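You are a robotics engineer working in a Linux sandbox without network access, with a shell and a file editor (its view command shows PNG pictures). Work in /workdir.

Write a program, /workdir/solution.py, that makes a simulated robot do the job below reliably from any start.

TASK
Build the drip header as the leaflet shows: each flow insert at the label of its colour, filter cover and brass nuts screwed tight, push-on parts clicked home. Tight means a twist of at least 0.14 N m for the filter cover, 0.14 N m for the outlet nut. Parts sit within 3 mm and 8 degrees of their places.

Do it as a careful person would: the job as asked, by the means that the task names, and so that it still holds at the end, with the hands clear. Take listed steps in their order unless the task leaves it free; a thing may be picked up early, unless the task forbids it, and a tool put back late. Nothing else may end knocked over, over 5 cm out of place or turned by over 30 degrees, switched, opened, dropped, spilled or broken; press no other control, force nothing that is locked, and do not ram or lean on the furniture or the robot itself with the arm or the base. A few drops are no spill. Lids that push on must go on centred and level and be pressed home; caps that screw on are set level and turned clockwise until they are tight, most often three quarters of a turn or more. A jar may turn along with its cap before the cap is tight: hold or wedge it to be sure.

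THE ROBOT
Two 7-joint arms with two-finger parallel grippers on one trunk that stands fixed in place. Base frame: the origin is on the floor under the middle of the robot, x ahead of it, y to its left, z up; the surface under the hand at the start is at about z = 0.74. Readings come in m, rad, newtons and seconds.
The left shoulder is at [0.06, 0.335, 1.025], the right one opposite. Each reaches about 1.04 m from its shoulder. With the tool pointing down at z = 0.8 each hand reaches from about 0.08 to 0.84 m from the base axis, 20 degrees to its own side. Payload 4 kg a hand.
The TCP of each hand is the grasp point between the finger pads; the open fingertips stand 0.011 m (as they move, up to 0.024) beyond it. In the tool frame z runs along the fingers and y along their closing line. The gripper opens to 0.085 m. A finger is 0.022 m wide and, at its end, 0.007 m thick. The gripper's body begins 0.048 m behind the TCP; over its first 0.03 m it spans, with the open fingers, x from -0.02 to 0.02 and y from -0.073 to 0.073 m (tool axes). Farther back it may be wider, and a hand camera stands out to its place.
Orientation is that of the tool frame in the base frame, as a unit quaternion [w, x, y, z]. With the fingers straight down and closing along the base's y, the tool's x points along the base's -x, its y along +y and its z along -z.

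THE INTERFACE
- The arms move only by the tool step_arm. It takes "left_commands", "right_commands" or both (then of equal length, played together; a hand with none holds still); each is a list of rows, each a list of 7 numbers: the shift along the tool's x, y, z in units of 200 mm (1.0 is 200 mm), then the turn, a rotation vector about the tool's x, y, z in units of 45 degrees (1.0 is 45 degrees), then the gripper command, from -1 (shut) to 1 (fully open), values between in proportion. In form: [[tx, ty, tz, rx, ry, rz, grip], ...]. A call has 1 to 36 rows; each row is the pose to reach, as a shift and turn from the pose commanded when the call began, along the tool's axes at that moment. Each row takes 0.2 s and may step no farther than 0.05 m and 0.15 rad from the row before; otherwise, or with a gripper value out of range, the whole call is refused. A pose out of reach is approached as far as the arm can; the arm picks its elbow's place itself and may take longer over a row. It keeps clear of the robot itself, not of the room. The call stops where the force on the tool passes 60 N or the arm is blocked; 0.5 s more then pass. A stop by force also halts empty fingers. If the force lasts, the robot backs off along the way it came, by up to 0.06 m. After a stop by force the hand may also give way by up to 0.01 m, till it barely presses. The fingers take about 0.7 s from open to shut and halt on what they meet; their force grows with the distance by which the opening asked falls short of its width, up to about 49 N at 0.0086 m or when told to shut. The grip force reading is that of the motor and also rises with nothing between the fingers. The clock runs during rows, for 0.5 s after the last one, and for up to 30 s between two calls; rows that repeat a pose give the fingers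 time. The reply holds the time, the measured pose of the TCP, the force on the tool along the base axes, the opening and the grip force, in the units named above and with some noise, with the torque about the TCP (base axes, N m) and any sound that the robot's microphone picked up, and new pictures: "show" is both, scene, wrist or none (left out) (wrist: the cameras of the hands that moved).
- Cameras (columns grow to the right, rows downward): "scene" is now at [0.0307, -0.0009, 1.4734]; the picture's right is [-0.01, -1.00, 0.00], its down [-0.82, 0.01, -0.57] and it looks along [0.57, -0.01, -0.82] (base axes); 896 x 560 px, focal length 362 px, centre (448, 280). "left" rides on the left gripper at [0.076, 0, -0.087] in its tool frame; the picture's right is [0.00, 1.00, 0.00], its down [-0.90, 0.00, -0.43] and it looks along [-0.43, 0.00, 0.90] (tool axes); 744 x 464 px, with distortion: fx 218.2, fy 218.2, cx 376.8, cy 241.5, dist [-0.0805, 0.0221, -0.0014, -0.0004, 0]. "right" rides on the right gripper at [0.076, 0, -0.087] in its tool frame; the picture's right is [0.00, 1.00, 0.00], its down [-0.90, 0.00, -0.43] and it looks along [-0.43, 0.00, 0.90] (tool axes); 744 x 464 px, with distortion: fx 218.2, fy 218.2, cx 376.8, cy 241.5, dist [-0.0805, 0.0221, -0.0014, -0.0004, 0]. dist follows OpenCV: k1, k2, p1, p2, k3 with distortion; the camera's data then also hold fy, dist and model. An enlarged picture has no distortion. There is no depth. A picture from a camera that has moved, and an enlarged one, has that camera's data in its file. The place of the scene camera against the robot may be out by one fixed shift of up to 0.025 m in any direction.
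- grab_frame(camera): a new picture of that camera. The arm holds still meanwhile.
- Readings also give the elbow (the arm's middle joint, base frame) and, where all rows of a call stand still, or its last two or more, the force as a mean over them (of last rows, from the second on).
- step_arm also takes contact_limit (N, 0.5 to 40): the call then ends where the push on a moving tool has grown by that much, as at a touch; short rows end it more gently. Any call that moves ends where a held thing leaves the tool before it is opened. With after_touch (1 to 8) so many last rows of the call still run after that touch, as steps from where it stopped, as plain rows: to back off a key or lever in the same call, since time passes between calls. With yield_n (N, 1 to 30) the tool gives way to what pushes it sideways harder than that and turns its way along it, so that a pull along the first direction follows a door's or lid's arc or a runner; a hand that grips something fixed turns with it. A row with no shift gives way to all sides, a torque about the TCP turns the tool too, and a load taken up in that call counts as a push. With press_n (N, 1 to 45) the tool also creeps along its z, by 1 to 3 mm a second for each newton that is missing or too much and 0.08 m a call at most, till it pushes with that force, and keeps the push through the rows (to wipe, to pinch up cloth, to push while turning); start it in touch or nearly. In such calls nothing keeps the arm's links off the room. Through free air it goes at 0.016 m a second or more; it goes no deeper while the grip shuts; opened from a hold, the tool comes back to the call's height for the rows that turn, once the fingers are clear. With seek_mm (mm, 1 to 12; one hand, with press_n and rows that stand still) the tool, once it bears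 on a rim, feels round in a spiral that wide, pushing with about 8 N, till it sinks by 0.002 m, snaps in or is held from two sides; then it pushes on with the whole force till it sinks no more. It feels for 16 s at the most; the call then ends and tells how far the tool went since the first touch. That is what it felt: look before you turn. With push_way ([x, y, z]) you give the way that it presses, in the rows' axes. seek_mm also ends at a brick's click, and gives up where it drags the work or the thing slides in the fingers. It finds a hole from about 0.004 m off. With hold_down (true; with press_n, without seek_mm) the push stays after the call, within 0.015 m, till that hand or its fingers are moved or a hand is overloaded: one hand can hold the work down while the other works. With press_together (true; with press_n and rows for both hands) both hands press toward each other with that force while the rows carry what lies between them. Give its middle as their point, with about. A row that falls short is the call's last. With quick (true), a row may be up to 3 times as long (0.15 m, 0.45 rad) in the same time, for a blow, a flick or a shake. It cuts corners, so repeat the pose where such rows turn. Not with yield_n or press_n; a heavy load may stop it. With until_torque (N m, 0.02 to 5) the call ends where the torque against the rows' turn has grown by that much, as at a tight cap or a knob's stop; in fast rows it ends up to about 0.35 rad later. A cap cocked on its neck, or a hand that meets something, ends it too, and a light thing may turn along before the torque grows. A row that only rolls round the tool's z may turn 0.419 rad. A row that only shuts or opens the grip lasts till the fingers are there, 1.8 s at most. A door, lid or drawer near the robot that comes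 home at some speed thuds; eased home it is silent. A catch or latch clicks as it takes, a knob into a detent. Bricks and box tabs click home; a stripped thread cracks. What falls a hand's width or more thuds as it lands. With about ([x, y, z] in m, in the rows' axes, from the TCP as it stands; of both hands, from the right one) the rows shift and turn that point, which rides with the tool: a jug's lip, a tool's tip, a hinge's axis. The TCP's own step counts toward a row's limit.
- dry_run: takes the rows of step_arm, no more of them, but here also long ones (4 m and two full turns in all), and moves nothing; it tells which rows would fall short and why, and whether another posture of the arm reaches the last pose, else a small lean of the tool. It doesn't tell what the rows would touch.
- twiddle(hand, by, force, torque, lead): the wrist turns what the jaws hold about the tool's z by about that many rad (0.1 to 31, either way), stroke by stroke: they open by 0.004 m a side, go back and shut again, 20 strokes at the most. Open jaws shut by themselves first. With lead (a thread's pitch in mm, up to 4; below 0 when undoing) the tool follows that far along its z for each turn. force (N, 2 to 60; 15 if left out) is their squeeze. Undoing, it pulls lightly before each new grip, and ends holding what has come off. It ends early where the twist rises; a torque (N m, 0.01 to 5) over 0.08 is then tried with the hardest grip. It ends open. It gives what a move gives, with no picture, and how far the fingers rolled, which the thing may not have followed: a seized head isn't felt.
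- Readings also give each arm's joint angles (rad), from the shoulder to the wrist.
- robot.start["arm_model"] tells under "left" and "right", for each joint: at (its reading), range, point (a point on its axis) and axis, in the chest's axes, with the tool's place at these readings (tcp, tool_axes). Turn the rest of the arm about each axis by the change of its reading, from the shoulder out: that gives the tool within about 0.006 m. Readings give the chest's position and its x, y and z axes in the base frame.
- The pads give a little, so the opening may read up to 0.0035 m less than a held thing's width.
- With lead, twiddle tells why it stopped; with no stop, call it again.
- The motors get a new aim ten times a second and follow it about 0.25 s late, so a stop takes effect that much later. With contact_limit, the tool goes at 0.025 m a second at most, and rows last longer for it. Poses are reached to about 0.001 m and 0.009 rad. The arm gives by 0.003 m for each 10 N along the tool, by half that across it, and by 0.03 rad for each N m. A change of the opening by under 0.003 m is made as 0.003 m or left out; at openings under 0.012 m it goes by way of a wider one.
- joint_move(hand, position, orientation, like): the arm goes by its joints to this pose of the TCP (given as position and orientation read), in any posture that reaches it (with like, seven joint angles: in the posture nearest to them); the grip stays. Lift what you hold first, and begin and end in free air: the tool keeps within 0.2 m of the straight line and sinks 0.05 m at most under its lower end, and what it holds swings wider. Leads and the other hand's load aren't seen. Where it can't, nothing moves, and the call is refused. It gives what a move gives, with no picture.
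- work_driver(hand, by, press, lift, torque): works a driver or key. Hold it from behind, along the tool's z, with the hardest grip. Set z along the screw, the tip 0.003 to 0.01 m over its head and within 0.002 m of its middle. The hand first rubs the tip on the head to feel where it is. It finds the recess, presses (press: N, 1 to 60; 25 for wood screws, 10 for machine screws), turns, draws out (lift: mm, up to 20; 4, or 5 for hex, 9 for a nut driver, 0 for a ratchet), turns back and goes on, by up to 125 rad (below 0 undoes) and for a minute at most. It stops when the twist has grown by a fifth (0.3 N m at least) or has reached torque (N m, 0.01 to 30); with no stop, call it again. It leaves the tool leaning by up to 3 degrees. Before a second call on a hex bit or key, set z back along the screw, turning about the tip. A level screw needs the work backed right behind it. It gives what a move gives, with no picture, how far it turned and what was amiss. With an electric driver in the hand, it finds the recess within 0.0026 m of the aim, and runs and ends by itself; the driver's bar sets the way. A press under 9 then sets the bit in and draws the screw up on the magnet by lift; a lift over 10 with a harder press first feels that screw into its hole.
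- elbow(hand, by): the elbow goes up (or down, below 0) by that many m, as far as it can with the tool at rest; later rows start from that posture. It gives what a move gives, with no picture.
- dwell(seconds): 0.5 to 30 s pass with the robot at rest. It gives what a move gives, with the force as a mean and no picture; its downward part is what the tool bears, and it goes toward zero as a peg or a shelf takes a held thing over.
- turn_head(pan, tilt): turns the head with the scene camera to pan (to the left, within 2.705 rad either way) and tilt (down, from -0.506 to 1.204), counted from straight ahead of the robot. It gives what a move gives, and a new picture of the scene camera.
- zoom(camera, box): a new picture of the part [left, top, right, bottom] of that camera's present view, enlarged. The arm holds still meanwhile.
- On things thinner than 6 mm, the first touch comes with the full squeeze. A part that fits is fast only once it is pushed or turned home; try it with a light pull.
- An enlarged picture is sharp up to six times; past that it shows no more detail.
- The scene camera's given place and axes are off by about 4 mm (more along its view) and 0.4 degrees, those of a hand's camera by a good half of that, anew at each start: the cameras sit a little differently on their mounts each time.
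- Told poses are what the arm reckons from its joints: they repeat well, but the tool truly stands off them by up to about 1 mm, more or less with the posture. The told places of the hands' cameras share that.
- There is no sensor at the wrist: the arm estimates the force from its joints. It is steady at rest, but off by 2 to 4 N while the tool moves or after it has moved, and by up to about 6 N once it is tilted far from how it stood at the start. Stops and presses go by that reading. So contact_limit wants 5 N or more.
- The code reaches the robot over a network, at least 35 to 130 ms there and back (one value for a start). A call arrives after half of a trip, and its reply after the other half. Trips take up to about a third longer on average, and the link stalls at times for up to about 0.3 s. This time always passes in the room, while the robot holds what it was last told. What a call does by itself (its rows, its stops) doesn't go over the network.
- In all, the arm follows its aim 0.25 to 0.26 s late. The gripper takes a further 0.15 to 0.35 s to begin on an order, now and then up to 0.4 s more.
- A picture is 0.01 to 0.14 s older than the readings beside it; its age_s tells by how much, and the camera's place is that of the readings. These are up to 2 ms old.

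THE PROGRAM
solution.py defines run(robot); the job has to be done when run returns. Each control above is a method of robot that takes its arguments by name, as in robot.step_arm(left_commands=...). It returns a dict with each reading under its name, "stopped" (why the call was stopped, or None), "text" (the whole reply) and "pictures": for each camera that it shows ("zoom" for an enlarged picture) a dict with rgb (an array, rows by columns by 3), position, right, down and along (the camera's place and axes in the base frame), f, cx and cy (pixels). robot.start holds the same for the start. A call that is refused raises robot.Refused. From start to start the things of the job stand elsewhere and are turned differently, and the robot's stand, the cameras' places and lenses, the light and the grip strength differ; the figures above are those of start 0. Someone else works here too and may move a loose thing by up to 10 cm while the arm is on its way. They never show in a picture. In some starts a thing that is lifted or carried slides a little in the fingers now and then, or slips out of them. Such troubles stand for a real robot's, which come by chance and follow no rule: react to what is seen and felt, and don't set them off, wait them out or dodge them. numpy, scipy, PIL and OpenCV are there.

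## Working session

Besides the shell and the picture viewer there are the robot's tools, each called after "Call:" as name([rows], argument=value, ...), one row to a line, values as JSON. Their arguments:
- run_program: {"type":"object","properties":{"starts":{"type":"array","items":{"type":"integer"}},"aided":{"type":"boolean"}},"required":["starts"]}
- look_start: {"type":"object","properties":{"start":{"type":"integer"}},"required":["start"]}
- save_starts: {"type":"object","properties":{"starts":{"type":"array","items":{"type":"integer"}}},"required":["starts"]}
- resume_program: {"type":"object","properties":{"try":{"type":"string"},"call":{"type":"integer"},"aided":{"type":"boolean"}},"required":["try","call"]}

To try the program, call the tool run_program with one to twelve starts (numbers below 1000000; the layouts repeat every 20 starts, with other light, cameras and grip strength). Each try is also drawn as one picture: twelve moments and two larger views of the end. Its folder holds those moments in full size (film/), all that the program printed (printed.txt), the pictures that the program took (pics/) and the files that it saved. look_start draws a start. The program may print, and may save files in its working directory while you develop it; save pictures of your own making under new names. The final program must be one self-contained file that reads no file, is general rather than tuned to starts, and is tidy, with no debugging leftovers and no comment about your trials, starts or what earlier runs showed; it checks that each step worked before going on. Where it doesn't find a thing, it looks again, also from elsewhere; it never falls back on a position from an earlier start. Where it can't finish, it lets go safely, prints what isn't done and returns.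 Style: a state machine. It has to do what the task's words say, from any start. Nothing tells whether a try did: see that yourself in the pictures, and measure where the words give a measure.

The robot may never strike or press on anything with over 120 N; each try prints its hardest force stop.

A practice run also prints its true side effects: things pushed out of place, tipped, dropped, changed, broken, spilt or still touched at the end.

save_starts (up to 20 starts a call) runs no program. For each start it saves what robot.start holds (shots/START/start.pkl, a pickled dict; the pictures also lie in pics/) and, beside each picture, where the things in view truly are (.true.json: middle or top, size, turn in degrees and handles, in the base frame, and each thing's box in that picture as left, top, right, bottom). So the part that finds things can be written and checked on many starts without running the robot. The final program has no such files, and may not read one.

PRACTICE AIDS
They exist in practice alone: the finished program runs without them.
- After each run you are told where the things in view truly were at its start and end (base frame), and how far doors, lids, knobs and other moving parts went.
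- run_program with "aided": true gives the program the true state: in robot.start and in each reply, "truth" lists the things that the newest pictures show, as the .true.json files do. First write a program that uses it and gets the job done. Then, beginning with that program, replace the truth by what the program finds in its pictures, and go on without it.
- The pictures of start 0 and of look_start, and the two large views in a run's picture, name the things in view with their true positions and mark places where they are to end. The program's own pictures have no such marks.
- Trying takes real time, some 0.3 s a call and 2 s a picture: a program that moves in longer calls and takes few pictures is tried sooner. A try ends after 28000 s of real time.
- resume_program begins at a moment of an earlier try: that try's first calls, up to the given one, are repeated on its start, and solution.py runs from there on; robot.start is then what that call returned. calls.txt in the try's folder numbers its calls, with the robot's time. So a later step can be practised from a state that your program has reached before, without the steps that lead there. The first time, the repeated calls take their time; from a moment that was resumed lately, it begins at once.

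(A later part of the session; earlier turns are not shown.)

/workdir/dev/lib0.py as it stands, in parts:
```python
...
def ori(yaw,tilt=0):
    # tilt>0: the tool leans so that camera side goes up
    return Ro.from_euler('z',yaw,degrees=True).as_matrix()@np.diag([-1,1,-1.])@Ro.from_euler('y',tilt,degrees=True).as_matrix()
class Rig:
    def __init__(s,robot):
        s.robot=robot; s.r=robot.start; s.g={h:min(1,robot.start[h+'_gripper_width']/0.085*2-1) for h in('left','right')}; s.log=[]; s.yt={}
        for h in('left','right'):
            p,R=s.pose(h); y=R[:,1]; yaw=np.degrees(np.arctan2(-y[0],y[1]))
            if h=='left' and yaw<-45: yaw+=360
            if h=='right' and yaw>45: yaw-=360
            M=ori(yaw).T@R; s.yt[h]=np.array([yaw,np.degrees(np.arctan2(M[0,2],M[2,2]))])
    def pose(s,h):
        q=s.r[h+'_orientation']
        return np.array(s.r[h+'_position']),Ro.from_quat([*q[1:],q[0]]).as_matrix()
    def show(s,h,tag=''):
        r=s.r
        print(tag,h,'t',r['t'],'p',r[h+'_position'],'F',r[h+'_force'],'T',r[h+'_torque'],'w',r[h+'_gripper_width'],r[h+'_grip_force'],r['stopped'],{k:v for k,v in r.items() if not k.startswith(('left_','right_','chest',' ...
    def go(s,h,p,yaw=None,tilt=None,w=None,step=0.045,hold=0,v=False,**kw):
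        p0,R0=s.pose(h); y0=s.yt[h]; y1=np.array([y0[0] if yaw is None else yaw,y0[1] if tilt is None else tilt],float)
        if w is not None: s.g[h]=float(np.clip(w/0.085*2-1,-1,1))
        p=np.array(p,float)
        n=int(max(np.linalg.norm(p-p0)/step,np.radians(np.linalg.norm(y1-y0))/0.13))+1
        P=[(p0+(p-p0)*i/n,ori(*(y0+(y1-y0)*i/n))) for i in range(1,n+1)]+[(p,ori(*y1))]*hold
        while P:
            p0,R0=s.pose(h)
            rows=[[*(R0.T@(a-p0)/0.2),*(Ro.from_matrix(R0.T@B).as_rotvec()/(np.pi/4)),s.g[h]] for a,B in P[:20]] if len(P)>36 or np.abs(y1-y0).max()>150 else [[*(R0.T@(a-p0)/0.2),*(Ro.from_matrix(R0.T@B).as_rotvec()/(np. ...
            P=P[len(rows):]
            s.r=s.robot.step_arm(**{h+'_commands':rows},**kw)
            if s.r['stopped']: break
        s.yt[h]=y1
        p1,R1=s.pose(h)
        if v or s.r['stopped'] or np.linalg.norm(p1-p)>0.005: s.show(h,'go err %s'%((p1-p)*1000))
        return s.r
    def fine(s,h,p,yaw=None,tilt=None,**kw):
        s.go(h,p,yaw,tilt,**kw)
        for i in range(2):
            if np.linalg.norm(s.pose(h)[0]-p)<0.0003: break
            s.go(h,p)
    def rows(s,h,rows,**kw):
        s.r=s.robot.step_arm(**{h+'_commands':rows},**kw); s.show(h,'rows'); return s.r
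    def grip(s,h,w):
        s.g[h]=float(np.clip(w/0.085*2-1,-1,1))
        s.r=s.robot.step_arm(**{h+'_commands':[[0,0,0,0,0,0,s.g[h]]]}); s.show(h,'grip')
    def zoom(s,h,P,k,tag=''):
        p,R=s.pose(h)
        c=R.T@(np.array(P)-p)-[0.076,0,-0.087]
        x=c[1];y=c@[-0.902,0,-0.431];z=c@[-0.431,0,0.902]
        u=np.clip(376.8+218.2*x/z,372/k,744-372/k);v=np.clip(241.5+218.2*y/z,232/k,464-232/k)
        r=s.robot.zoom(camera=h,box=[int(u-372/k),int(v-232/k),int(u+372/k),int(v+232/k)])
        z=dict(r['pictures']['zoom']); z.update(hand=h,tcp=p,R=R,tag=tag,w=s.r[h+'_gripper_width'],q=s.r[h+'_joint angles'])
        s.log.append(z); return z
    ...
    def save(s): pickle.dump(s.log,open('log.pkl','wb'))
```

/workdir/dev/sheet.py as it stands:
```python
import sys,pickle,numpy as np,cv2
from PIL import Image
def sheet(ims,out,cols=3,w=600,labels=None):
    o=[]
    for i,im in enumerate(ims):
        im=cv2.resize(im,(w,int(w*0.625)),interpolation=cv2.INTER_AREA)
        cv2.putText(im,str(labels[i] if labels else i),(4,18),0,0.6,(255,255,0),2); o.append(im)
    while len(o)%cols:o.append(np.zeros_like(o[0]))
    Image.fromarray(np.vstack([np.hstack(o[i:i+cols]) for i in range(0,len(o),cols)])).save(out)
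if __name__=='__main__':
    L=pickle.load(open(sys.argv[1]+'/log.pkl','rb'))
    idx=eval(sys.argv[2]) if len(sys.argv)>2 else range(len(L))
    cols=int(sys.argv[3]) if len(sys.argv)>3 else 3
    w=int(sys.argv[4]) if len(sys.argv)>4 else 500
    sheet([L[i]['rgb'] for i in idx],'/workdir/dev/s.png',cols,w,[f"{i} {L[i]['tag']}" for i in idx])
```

Call:
run_program(starts=[0])

```text
start 0: the program crashed; ended at 40 s after 33 calls; force stops 0; side effects: none; picture: runs/004_start0/film.png
truly, at the start (base frame, m): filter screen middle [0.664, 0.255, 0.773], turned -122.0 degrees; pressure cartridge middle [0.47, 0.168, 0.758], turned 96.0 degrees; blue flow insert middle [0.568, 0.079, 0.756], turned 79.0 degrees; yellow flow insert middle [0.519, 0.197, 0.756], turned -106.0 degrees; green flow insert middle [0.559, -0.029, 0.756], turned -41.0 degrees; orange flow insert middle [0.404, 0.02, 0.756], turned 162.0 degrees; filter cover middle [0.438, 0.377, 0.763], turned -8.0 degrees; cartridge cap middle [0.675, 0.44, 0.757], turned -65.0 degrees; pressure gauge middle [0.379, 0.215, 0.76], turned 136.0 degrees; air vent middle [0.457, 0.248, 0.751], turned 131.0 degrees; valve handwheel middle [0.439, 0.088, 0.748], turned -2.0 degrees; valve handwheel middle [0.729, -0.304, 0.748], turned 3.0 degrees; valve handwheel middle [0.713, -0.231, 0.748], turned -169.0 degrees; valve handwheel middle [0.416, -0.101, 0.748], turned 69.0 degrees; outlet nut middle [0.515, -0.116, 0.754], turned -11.0 degrees; outlet nut middle [0.35, -0.102, 0.754], turned -9.0 degrees
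truly, at the end (base frame, m): filter screen middle [0.664, 0.255, 0.773], turned -122.0 degrees; pressure cartridge middle [0.47, 0.168, 0.758], turned 96.0 degrees; blue flow insert middle [0.568, 0.079, 0.756], turned 79.0 degrees; yellow flow insert middle [0.519, 0.197, 0.756], turned -106.0 degrees; green flow insert middle [0.559, -0.029, 0.756], turned -41.0 degrees; orange flow insert middle [0.404, 0.02, 0.756], turned 162.0 degrees; filter cover middle [0.438, 0.377, 0.763], turned -8.0 degrees; cartridge cap middle [0.675, 0.44, 0.757], turned -65.0 degrees; pressure gauge middle [0.379, 0.215, 0.76], turned 136.0 degrees; air vent middle [0.457, 0.248, 0.751], turned 131.0 degrees; valve handwheel middle [0.439, 0.088, 0.748], turned -2.0 degrees; valve handwheel middle [0.729, -0.304, 0.748], turned 3.0 degrees; valve handwheel middle [0.713, -0.231, 0.748], turned -169.0 degrees; valve handwheel middle [0.416, -0.101, 0.748], turned 69.0 degrees; outlet nut middle [0.515, -0.116, 0.754], turned -11.0 degrees; outlet nut middle [0.35, -0.102, 0.754], turned -9.0 degrees
go err [28.2    90.8557 -0.0918] left t 25.6 p [0.6782, 0.092, 0.8997] F [0.4, 0.5, 0.8] T [-0.06, 0.01, 0.02] w 0.0853 0.2 None {'left hand out of reach, approached as far as the arm can': 'row 1 (row 1: joint 4 at its end (1 is at the shoulder); short by 0.032 m and 0.017 rad)'}
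go err [-6.1237  5.7529  2.7345] left t 39.0 p [0.6851, 0.2136, 0.8759] F [-0.3, 0.8, 0.0] T [-0.06, -0.03, -0.08] w 0.0853 0.0 None {'left hand out of reach, approached as far as the arm can': 'row 12 (row 12: joint 4, 6 at its end (1 is at the shoulder); short by 0.005 m and 0.105 rad)'}
go err [  22.7404 -213.3474    5.2531] left t 40.3 p [0.6831, 0.2182, 0.875] F [0.1, 0.3, 0.2] T [0.02, -0.06, 0.0] w 0.0853 0.1 None {'left hand out of reach, approached as far as the arm can': 'row 1 (row 1: joint 4, 6 at its end (1 is at the shoulder); short by 0.012 m and 0.087 rad)'}
Traceback (most recent call last):
  File "solution.py", line 13, in run
    g.look(h,P,0.21,yaw,tilt,4.5,name,off=8)
    ~~~~~~^^^^^^^^^^^^^^^^^^^^^^^^^^^^^^^^^^
  File "/workdir/dev/lib0.py", line 66, in look
    s.go(h,p,yaw,tilt,hold=2); return s.zoom(h,P,k,tag)
    ~~~~^^^^^^^^^^^^^^^^^^^^^
  File "/workdir/dev/lib0.py", line 31, in go
    s.r=s.robot.step_arm(**{h+'_commands':rows},**kw)
        ~~~~~~~~~~~~~~~~^^^^^^^^^^^^^^^^^^^^^^^^^^^^^
Refused: row 1 steps farther than a row can; nothing moved
```

```bash
cd /workdir && python3 - <<'E'
s=open('dev/lib0.py').read()
s=s.replace("class Rig:",'''def reach(h,p,R):
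    S=np.array([0.06,0.335 if h=='left' else -0.335,1.025]); W=np.array(p)-0.3095*R[:,2]; d=np.linalg.norm(W-S)
    if d>0.728 or d<0.26: return False
    u=(W-S)/d; a=(0.4208**2-0.3143**2+d*d)/(2*d); b=np.sqrt(0.4208**2-a*a); up=np.array([0,0,1.])-u*u[2]; up/=np.linalg.norm(up)
    E=S+a*u+b*up; f=(W-E)/0.3143
    return np.degrees(np.arccos(f@R[:,2]))<112
class Rig:''')
s=s.replace("        s.go(h,p,yaw,tilt,hold=2); return","        if not reach(h,p,R): print('skip',tag,yaw,tilt); return\n        s.go(h,p,yaw,tilt,hold=2); return")
s=s.replace("        p0,R0=s.pose(h); y0=s.yt[h];","""        p0,R0=s.pose(h); y=R0[:,1]; yw=np.degrees(np.arctan2(-y[0],y[1])); yw+=360*np.round((s.yt[h][0]-yw)/360); M=ori(yw).T@R0; y0=np.array([yw,np.degrees(np.arctan2(M[0,2],M[2,2]))]); yl=s.yt[h]
       """).replace("[y0[0] if yaw is None else yaw,y0[1] if tilt is None else tilt]","[yl[0] if yaw is None else yaw,yl[1] if tilt is None else tilt]")
s=s.replace("            if s.r['stopped']: break","            if s.r['stopped'] or 'out of reach' in s.r['text']: break")
open('dev/lib0.py','w').write(s)
E
python3 -c "
import sys; sys.path.insert(0,'dev')
from lib0 import *
print(ori(0,-25))"
```

```text
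[[-0.9063  0.      0.4226]
 [ 0.      1.      0.    ]
 [-0.4226  0.     -0.9063]]
```

Call:
run_program(starts=[0])

```text
start 0: the program ran to its end; ended at 136 s after 89 calls; force stops 0; side effects: none; picture: runs/005_start0/film.png
truly, at the start (base frame, m): filter screen middle [0.664, 0.255, 0.773], turned -122.0 degrees; pressure cartridge middle [0.47, 0.168, 0.758], turned 96.0 degrees; blue flow insert middle [0.568, 0.079, 0.756], turned 79.0 degrees; yellow flow insert middle [0.519, 0.197, 0.756], turned -106.0 degrees; green flow insert middle [0.559, -0.029, 0.756], turned -41.0 degrees; orange flow insert middle [0.404, 0.02, 0.756], turned 162.0 degrees; filter cover middle [0.438, 0.377, 0.763], turned -8.0 degrees; cartridge cap middle [0.675, 0.44, 0.757], turned -65.0 degrees; pressure gauge middle [0.379, 0.215, 0.76], turned 136.0 degrees; air vent middle [0.457, 0.248, 0.751], turned 131.0 degrees; valve handwheel middle [0.439, 0.088, 0.748], turned -2.0 degrees; valve handwheel middle [0.729, -0.304, 0.748], turned 3.0 degrees; valve handwheel middle [0.713, -0.231, 0.748], turned -169.0 degrees; valve handwheel middle [0.416, -0.101, 0.748], turned 69.0 degrees; outlet nut middle [0.515, -0.116, 0.754], turned -11.0 degrees; outlet nut middle [0.35, -0.102, 0.754], turned -9.0 degrees
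truly, at the end (base frame, m): filter screen middle [0.664, 0.255, 0.773], turned -122.0 degrees; pressure cartridge middle [0.47, 0.168, 0.758], turned 96.0 degrees; blue flow insert middle [0.568, 0.079, 0.756], turned 79.0 degrees; yellow flow insert middle [0.519, 0.197, 0.756], turned -106.0 degrees; green flow insert middle [0.559, -0.029, 0.756], turned -41.0 degrees; orange flow insert middle [0.404, 0.02, 0.756], turned 162.0 degrees; filter cover middle [0.438, 0.377, 0.763], turned -8.0 degrees; cartridge cap middle [0.675, 0.44, 0.757], turned -65.0 degrees; pressure gauge middle [0.379, 0.215, 0.76], turned 136.0 degrees; air vent middle [0.457, 0.248, 0.751], turned 131.0 degrees; valve handwheel middle [0.439, 0.088, 0.748], turned -2.0 degrees; valve handwheel middle [0.729, -0.304, 0.748], turned 3.0 degrees; valve handwheel middle [0.713, -0.231, 0.748], turned -169.0 degrees; valve handwheel middle [0.416, -0.101, 0.748], turned 69.0 degrees; outlet nut middle [0.515, -0.116, 0.754], turned -11.0 degrees; outlet nut middle [0.35, -0.102, 0.754], turned -9.0 degrees
skip hdr 90 -25 90 -25
skip hdr 90 -25 90 -25
skip screen 120 -35
skip cap 120 -35
skip hdr -90 -25 -90 -25
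skip hdr -90 -25 -90 -25
```

```bash
cd /workdir; python3 dev/sheet.py runs/005_start0 "[2,3,4,6,8,9,26,27,30]" 3 560; cp dev/s.png dev/s1.png; python3 dev/sheet.py runs/005_start0 "list(range(10,24))+[34,35,36,37,38,39]" 5 340; cp dev/s.png dev/s2.png;  python3 dev/sheet.py runs/005_start0 "[40,41]" 2 700
```

```text
(no output)
```

View /workdir/dev/s1.png

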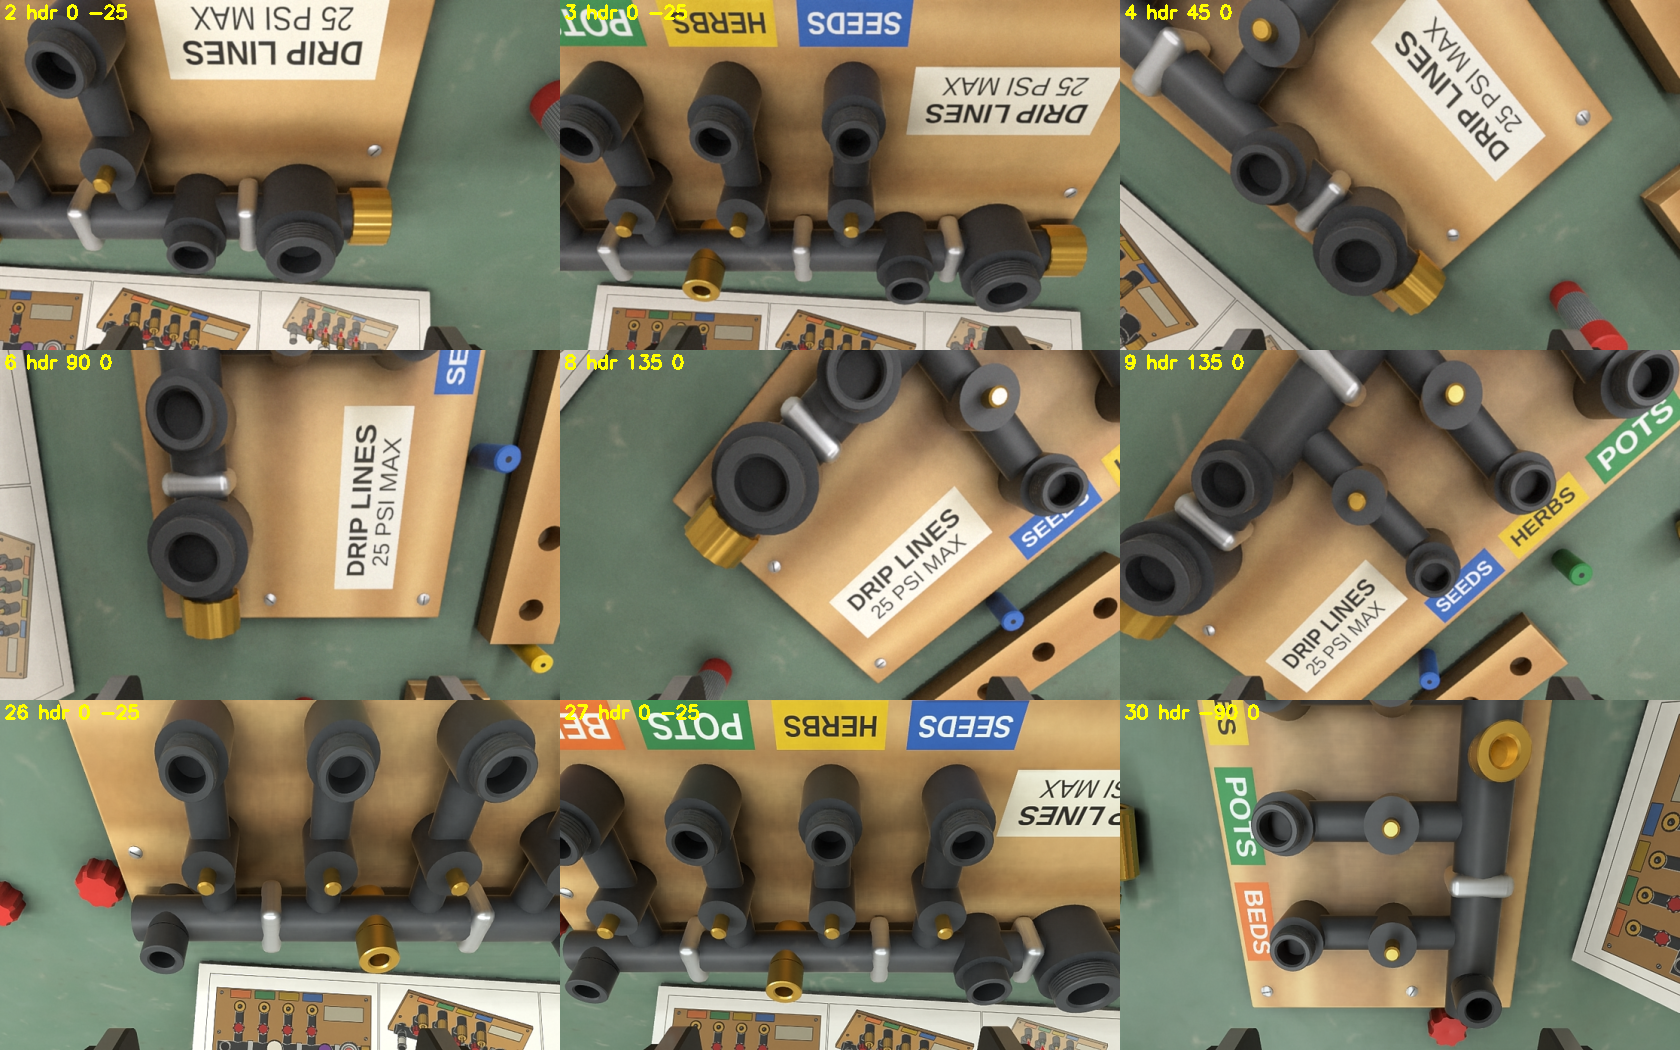

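View /workdir/dev/s2.png

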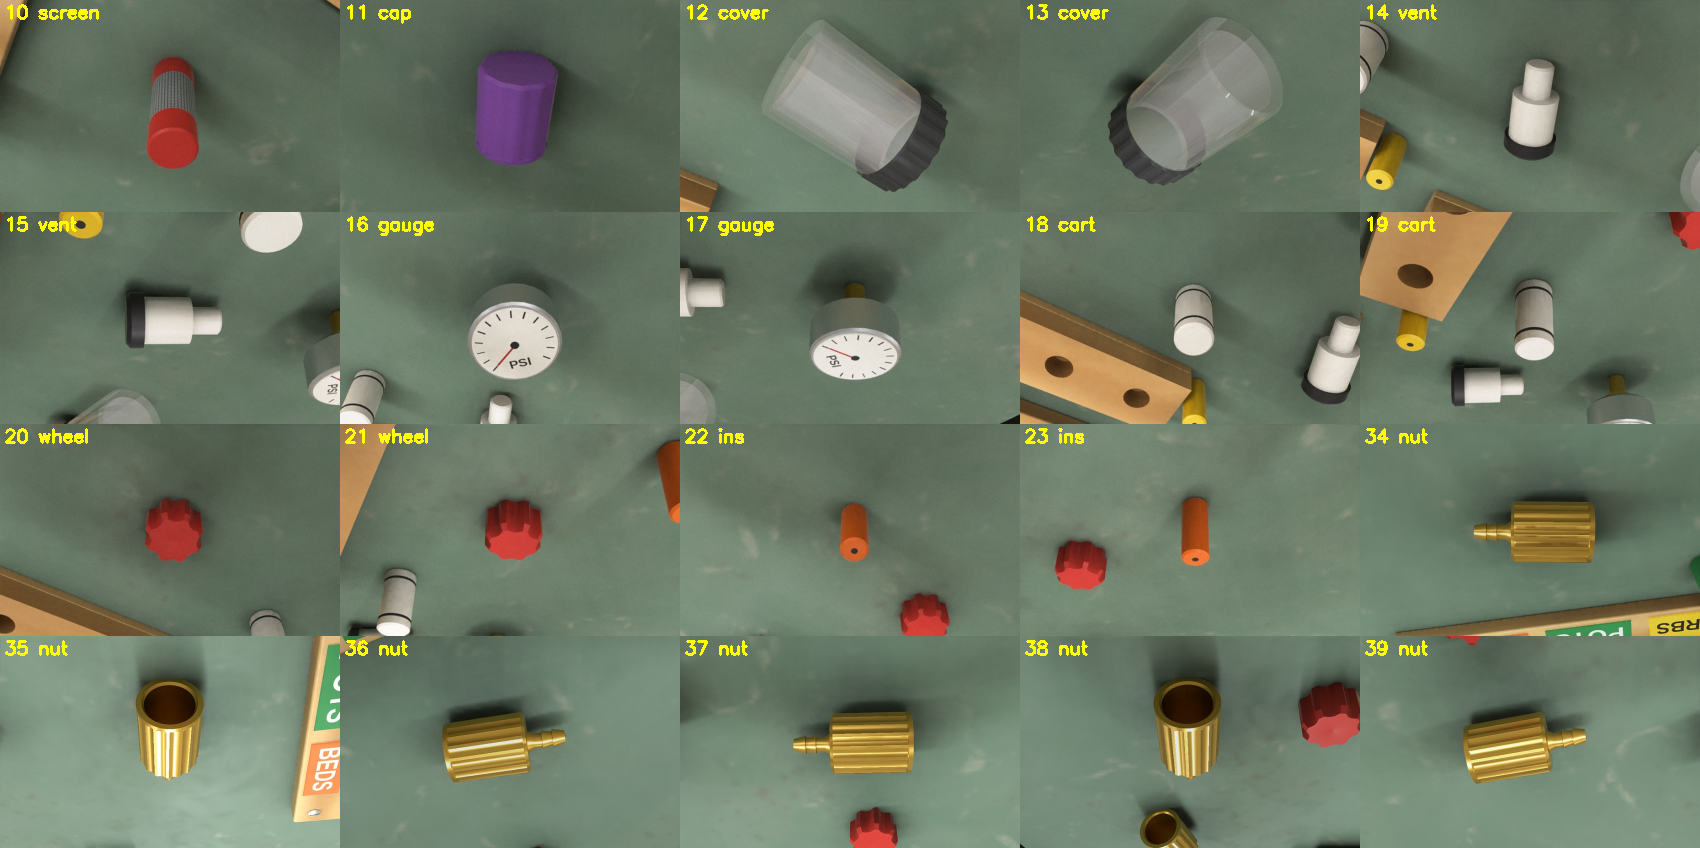

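View /workdir/dev/s.png

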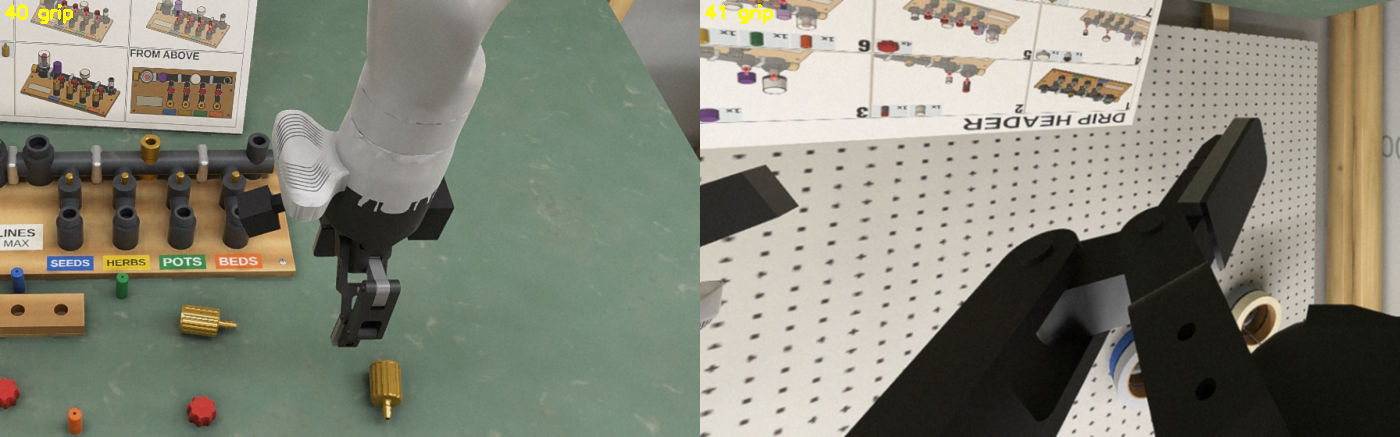

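```bash
cd /workdir && cat > dev/geo1.py <<'E'
import pickle,numpy as np,cv2
np.set_printoptions(precision=4,suppress=True,linewidth=200)
L=pickle.load(open('runs/005_start0/log.pkl','rb'))
def ray(c,u,v):
    d=c['along']+c['right']*(u-c['cx'])/c['f']+c['down']*(v-c['cy'])/c['f']; return c['position'],d/np.linalg.norm(d)
def tri(obs,k=744/560):
    A=0;b=0
    for i,u,v in obs:
        o,d=ray(L[i],u*k,v*k*L[i]['rgb'].shape[0]/465); M=np.eye(3)-np.outer(d,d);A=A+M;b=b+M@o
    return np.linalg.solve(A,b)
O={'out1':[(3,292,141),(9,315,228),(27,408,143)],'out2':[(3,152,141),(9,413,138),(27,270,144)],'out3':[(27,132,143),(30,155,126)],'out4':[(26,185,73),(30,172,246)],
'st1':[(3,291,225),(9,237,151)],'st2':[(3,177,224),(9,336,44)],'st3':[(27,159,232),(30,271,129)],'st4':[(27,45,232),(30,272,253)],
'cart':[(3,348,289),(9,99,131),(6,180,65)],'filt':[(3,443,292),(9,37,222),(6,193,207)],'gauge':[(27,225,290),(30,384,51)],'vent':[(27,27,290),(30,360,306)],
'screwFL':[(8,320,314),(6,423,249),(4,463,117)],'screwBL':[(8,215,216),(6,271,249),(4,333,234)],'cornerFL':[(8,319,333),(6,438,267),(4,492,118)],
'screwBR':[(26,135,153),(30,292,291)]}
for k,o in O.items(): print(k,tri(o))
E
python3 dev/geo1.py
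```

```text
out1 [0.6239 0.024  0.7975]
out2 [ 0.6239 -0.0349  0.7981]
out3 [ 0.6256 -0.094   0.7959]
out4 [ 0.6263 -0.1536  0.7947]
st1 [0.6754 0.0247 0.7943]
st2 [ 0.6752 -0.0357  0.794 ]
st3 [ 0.677  -0.0945  0.7982]
st4 [ 0.6768 -0.1534  0.7985]
cart [0.7225 0.0599 0.8006]
filt [0.7215 0.1171 0.8023]
gauge [ 0.7223 -0.0646  0.802 ]
vent [ 0.7222 -0.1825  0.8022]
screwFL [0.5925 0.1607 0.7544]
screwBL [0.6868 0.1607 0.7528]
cornerFL [0.5822 0.1716 0.7559]
screwBR [ 0.6883 -0.1994  0.7555]
```

```bash
cd /workdir && cat > dev/geo2.py <<'E'
import pickle,numpy as np,cv2,sys
from scipy.optimize import least_squares
from scipy.spatial.transform import Rotation as Ro
from scipy.ndimage import map_coordinates,gaussian_filter
from PIL import Image
np.set_printoptions(precision=4,suppress=True,linewidth=200)
L=pickle.load(open('runs/005_start0/log.pkl','rb'))
idx=[i for i,c in enumerate(L) if c['tag'].startswith('hdr')]
# SIFT bundle adjust for hand-eye
sift=cv2.SIFT_create(contrastThreshold=0.02)
F={i:sift.detectAndCompute(cv2.cvtColor(L[i]['rgb'],cv2.COLOR_RGB2GRAY),None) for i in range(40)}
def cam(c,x):
    M=np.array([c['right'],c['down'],c['along']]).T
    return c['position']+c['R']@x[:3], c['R']@Ro.from_rotvec(x[3:6]).as_matrix()@c['R'].T@M
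def rays(c,x,uv):
    o,M=cam(c,x); d=np.c_[(uv[:,0]-c['cx'])/c['f'],(uv[:,1]-c['cy'])/c['f'],np.ones(len(uv))]@M.T
    return o,d/np.linalg.norm(d,axis=1)[:,None]
bf=cv2.BFMatcher()
for h in('left','right'):
  for off in (0,0.5):
    ids=[i for i in range(40) if L[i]['hand']==h]; pr=[]
    for i in ids:
        for j in ids:
            if j<=i or F[i][1] is None or F[j][1] is None or len(F[j][1])<3: continue
            m=[a for a,b in bf.knnMatch(F[i][1],F[j][1],k=2) if a.distance<0.75*b.distance]
            if len(m)<5: continue
            a=np.array([F[i][0][k.queryIdx].pt for k in m])+off-0.25;b=np.array([F[j][0][k.trainIdx].pt for k in m])+off-0.25
            o1,d1=rays(L[i],np.zeros(6),a);o2,d2=rays(L[j],np.zeros(6),b)
            p1=o1+d1*((0.754-o1[2])/d1[:,2])[:,None];p2=o2+d2*((0.754-o2[2])/d2[:,2])[:,None]
            ok=(np.linalg.norm(p1-p2,axis=1)<0.008)&(p1[:,0]>0.583)&(p1[:,0]<0.65)&(p1[:,1]<0.17)&(p1[:,1]>-0.2)
            if ok.sum()>5: pr.append((i,j,a[ok],b[ok]))
    def res(x):
        r=[]
        for i,j,a,b in pr:
            o1,d1=rays(L[i],x,a);o2,d2=rays(L[j],x,b)
            p1=o1+d1*((x[6]-o1[2])/d1[:,2])[:,None];p2=o2+d2*((x[6]-o2[2])/d2[:,2])[:,None]
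            r.append((p1-p2)[:,:2].ravel())
        return np.concatenate(r)*1000
    s=least_squares(res,np.r_[np.zeros(6),0.754],loss='cauchy',f_scale=0.3,x_scale=0.001)
    print(h,off,len(pr),len(s.fun),s.x*1000,np.median(np.abs(s.fun)),np.median(np.abs(res(np.r_[np.zeros(6),0.754]))))
    np.save(f'dev/he_{h}_{off}.npy',s.x)
E
python3 dev/geo2.py; python3 - <<'E'
import pickle,cv2,numpy as np
from PIL import Image
L=pickle.load(open('/workdir/runs/005_start0/log.pkl','rb'))
a=L[3]['rgb'][60:420,330:690];b=L[8]['rgb'][0:360,100:460];c=L[30]['rgb'][0:460,130:590]
ims=[cv2.resize(x,(600,600),interpolation=cv2.INTER_CUBIC) for x in(a,b,c)]
Image.fromarray((255*(np.hstack(ims)/255.)**0.7).astype('uint8')).save('/workdir/dev/s.png')
E
```

```text
left 0 45 10838 [ -0.4736  -0.9585  -2.455    1.7593   3.6201  -1.2551 752.871 ] 0.15317971285323806 0.7733397438682843
left 0.5 45 10834 [ -0.4273  -1.0257  -2.3532   2.3069   4.2753  -1.0916 752.8336] 0.15139349594767149 0.986421893547633
right 0 36 3036 [  1.5939   0.6489  -3.4907  -0.4304  -0.2043  -2.7152 751.9745] 0.10050498850136536 0.6721856873720365
right 0.5 36 3026 [  1.6261   0.4849  -3.4075  -0.2828   0.3589  -2.275  751.9635] 0.102837320103355 0.62407526897508
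```

View /workdir/dev/s.png

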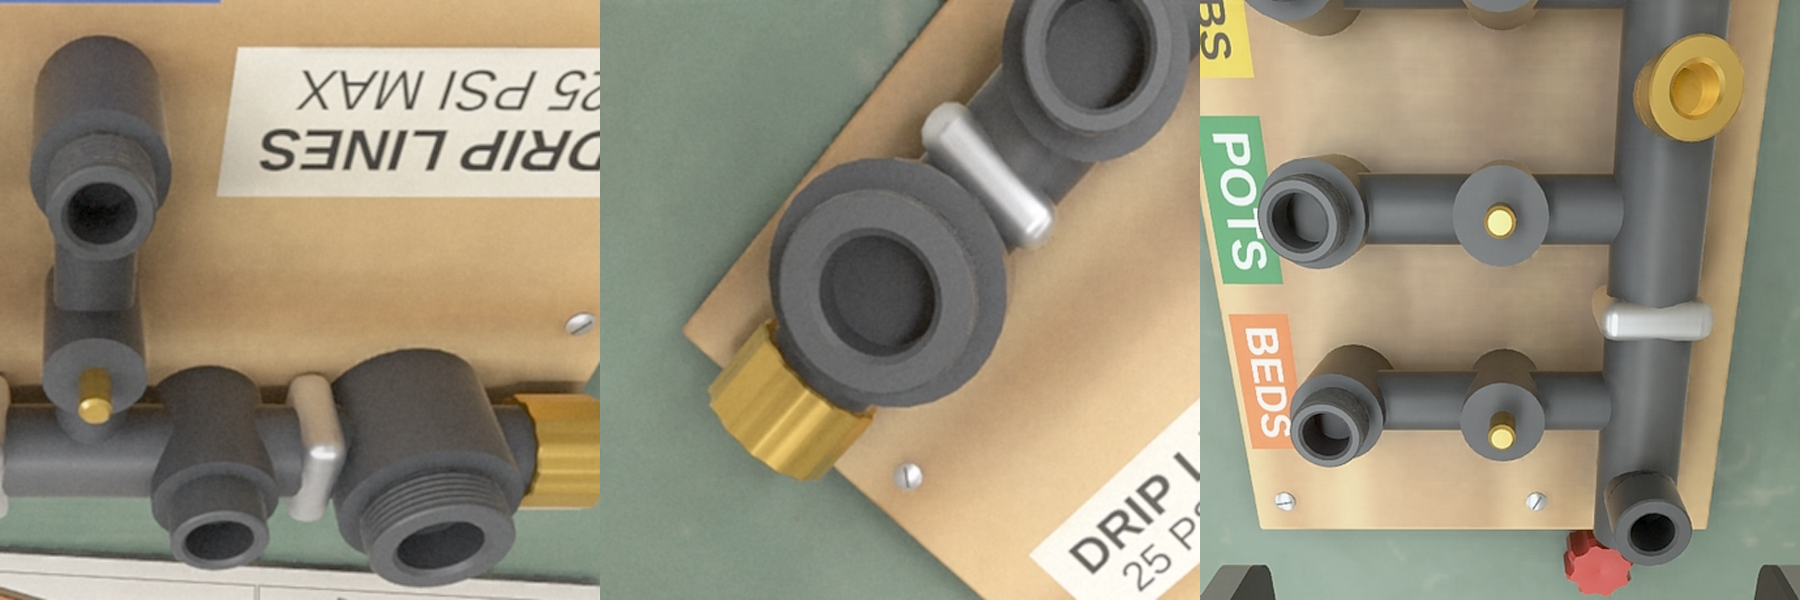

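```bash
cd /workdir && cat > dev/gl.py <<'E'
import pickle,numpy as np,cv2,sys
from scipy.optimize import least_squares,minimize
from scipy.spatial.transform import Rotation as Ro
from scipy.ndimage import map_coordinates,gaussian_filter
from PIL import Image
sys.path.insert(0,'/workdir/dev')
from sheet import sheet
np.set_printoptions(precision=4,suppress=True,linewidth=200)
L=pickle.load(open('/workdir/runs/005_start0/log.pkl','rb'))
HE={h:np.load(f'/workdir/dev/he_{h}_0.5.npy') for h in('left','right')}
def fix(c,x):
    M=np.array([c['right'],c['down'],c['along']]).T
    c['o']=c['position']+c['R']@x[:3]; c['M']=c['R']@Ro.from_rotvec(x[3:6]).as_matrix()@c['R'].T@M
for c in L:
    if c['hand']!='scene': fix(c,HE[c['hand']])
    else: c['o']=c['position'];c['M']=np.array([c['right'],c['down'],c['along']]).T
def proj(c,P):
    q=(np.asarray(P)-c['o'])@c['M']; return q[...,:2]/q[...,2:]*c['f']+[c['cx']-0.5,c['cy']-0.5]
def circ(P,r,n=48,a=(0,0,1)):
    a=np.array(a,float);u=np.cross(a,[1,0.01,0.02]);u/=np.linalg.norm(u);v=np.cross(a,u)
    t=np.arange(n)*2*np.pi/n; return np.array(P)+r*(np.cos(t)[:,None]*u+np.sin(t)[:,None]*v)
def draw(im,uv,col=(0,255,255),k=1):
    for p in uv: cv2.circle(im,(int((p[0]+.5)*k*16),int((p[1]+.5)*k*16)),12,col,-1,cv2.LINE_AA,4)
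E
cat > dev/geo3.py <<'E'
from gl import *
idx=[i for i,c in enumerate(L) if c['tag'].startswith('hdr')]
G={i:np.log(L[i]['rgb'].astype(float).mean(2)+15) for i in idx}
def score(P,r,sg,ids,dr=0.0003):
    s=0
    for i in ids:
        a=proj(L[i],circ(P,r-dr));b=proj(L[i],circ(P,r+dr))
        g=map_coordinates(sg[i],b[:,::-1].T,order=1,mode='nearest')-map_coordinates(sg[i],a[:,::-1].T,order=1,mode='nearest')
        s+=np.sqrt(np.abs(g)+1e-3).mean()
    return s/len(ids)
S1={i:gaussian_filter(G[i],1.0) for i in idx}
O=dict(out1=[0.6239,0.024,0.7975],out2=[0.6239,-0.0349,0.7981],out3=[0.6256,-0.094,0.7959],out4=[0.6263,-0.1536,0.7947],st1=[0.6754,0.0247,0.7943],st2=[0.6752,-0.0357,0.794],st3=[0.677,-0.0945,0.7982],st4=[0.6768,-0.1534,0.7985],cart=[0.7225,0.0599,0.8006],filt=[0.7215,0.1171,0.8023],gauge=[0.7223,-0.0646,0.802],vent=[0.7222,-0.1825,0.8022])
R0=dict(out=(0.0078,0.011),st=(0.0025,),cart=(0.0105,0.014),filt=(0.0125,0.02),gauge=(0.0058,0.0105),vent=(0.0075,0.011))
res={}
for k,P in O.items():
    P=np.array(P); rs=R0[k.rstrip('1234')]
    ids=[i for i in idx if np.all(np.abs(proj(L[i],P)-[372,220])<[340,190])]
    best=None
    for dz in(-0.004,-0.002,0,0.002):
        x0=np.r_[P+[0,0,dz],rs]*1000
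        f=lambda x:-sum(score(x[:3]/1000,r/1000,S1,ids) for r in x[3:])
        s=minimize(f,x0,method='Nelder-Mead',options=dict(initial_simplex=np.vstack([x0,x0+np.eye(len(x0))*0.8]),xatol=0.03,fatol=1e-4))
        if best is None or s.fun<best.fun:best=s
    print(k,len(ids),best.x.round(2),best.fun); res[k]=best.x/1000
pickle.dump(res,open('/workdir/dev/sock.pkl','wb'))
ims=[]
for i in(3,9,27,30):
    im=cv2.resize(L[i]['rgb'],None,fx=2,fy=2)
    for k,x in res.items():
        for r in x[3:]: draw(im,proj(L[i],circ(x[:3],r,24)),k=2)
    ims.append(im)
sheet(ims,'/workdir/dev/s.png',2,800)
E
cd dev; python3 geo3.py
```

```text
out1 13 [624.63  24.6  797.47   6.85   6.85] -1.0374165353444562
out2 13 [625.   -34.26 796.55   7.03   7.04] -0.9801964263154541
out3 12 [625.08 -94.18 796.5    6.95   6.95] -1.1075228830831372
out4 6 [ 625.19 -154.26  796.4     6.98    6.99] -1.244922128449603
st1 14 [676.52  24.83 799.51   3.86] -0.4313885742956391
st2 14 [677.14 -34.1  798.35   3.87] -0.4300347478543139
st3 13 [677.13 -94.1  799.93   3.03] -0.4390683773611426
st4 7 [ 676.93 -153.88  799.      3.84] -0.5064075994551122
cart 10 [722.49  59.49 803.79   9.33  13.41] -0.8036941915942734
filt 8 [722.36 119.34 805.68  11.31  19.08] -0.7547040765306049
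gauge 9 [723.08 -63.96 803.13   5.43  10.97] -0.8175653863796923
vent 5 [ 723.23 -184.1   803.18    6.86   12.12] -1.0043529333120724
```

View /workdir/dev/s.png

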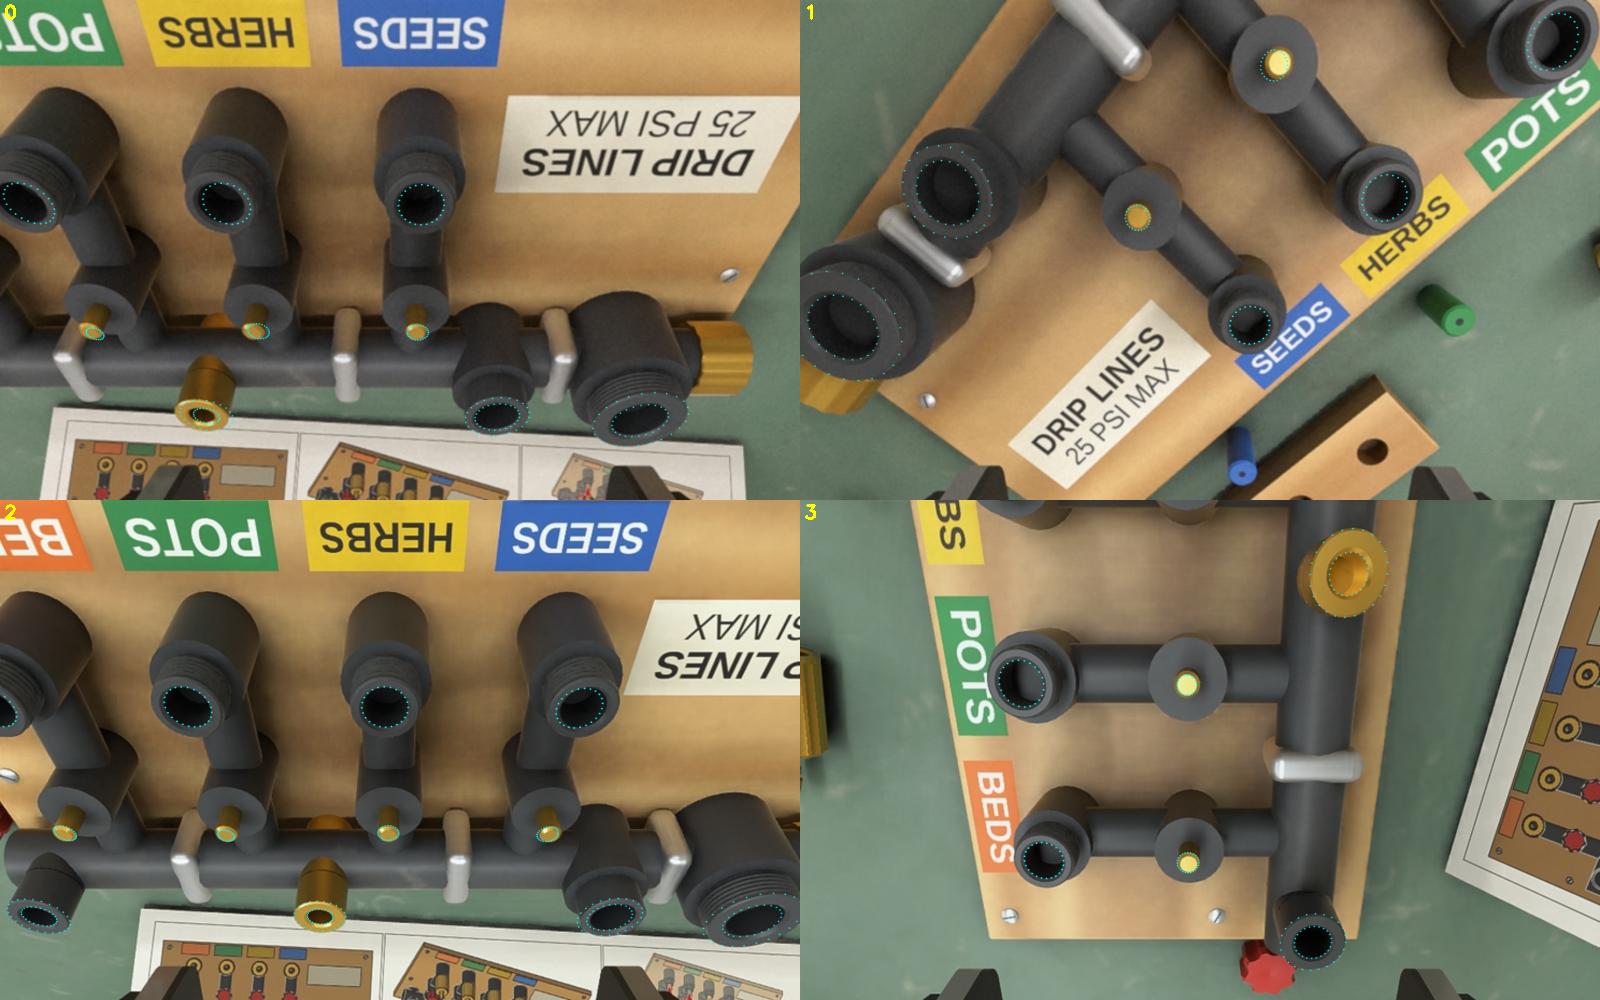

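```bash
cd /workdir && cat >> dev/lib0.py <<'E'
def tip(w):
    s=np.sin(np.radians(-5.4))+w/2/0.05715
    return 0.011+0.05715*(np.sqrt(1-s*s)-0.7595)
def lower(g,h,d,lim=8,step=0.004,**kw):
    p,R=g.pose(h); n=int(np.ceil(abs(d)/step)); v=R.T@[0,0,-d]/0.2
    return g.rows(h,[[*(v*i/n),0,0,0,g.g[h]] for i in range(1,n+1)],contact_limit=lim,**kw)
def press(g,h,N,n=8,**kw):
    p,R=g.pose(h)
    return g.rows(h,[[0,0,0,0,0,0,g.g[h]]]*n,press_n=N,push_way=list(R.T@[0,0,-1.]),**kw)
def pick(g,h,xy,top,dia,depth,yaw,wo=None):
    z=top-depth+tip(dia)
    g.go(h,[*xy,0.90],yaw,0,w=wo or dia+0.016)
    g.fine(h,[*xy,z+0.03]); g.zoom(h,[*xy,top],3,'pre')
    g.fine(h,[*xy,z]); g.grip(h,0)
    g.go(h,[*xy,0.9],hold=2,v=True); g.zoom(h,[*xy,0.9-0.02],3,'held')
    return z-0.74
E
cat > solution.py <<'E'
import sys; sys.path.insert(0,'/workdir/dev')
from lib0 import *
def run(robot):
    g=Rig(robot)
    g.go('right',[0.35,-0.45,1.1],-20)
    h='left'
    g.go(h,[0.3,0.0,0.79],20,0,w=0,hold=3)
    lower(g,h,0.04,5,0.002)
    g.go(h,[0.3,0.0,0.9])
    for name,xy,top,dia,depth,S,sz in[('screen',[0.664,0.255],0.806,0.022,0.025,[0.7224,0.1194],0.806),('cart',[0.470,0.168],0.776,0.018,0.016,[0.7225,0.0595],0.804),('ins',[0.404,0.02],0.772,0.013,0.013,[0.6247,-0.0354],0.7975),('wheel',[0.439,0.088],0.757,0.026,0.014,[0.6766,0.0246],0.800)]:
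        print('==',name)
        L=pick(g,h,xy,top,dia,depth,10)
        print('bottom below tcp',L)
        g.go(h,[*S,0.9],0); g.fine(h,[*S,sz+L+0.012]); g.zoom(h,[*S,sz+0.01],3,'hover')
        g.show(h,'hover')
        r=lower(g,h,0.035,8); print('depth',sz+L-g.pose(h)[0][2])
        g.zoom(h,[*S,sz+0.01],3,'in')
        if name=='wheel':
            r=press(g,h,40); print(r['text']); print('depth',sz+L-g.pose(h)[0][2])
        g.grip(h,dia+0.012)
        g.go(h,[*S,0.9]);g.zoom(h,[*S,sz+0.01],3,'done')
    g.go(h,[0.35,0.45,1.1],20,0)
    g.save()
E
```

```text
(no output)
```

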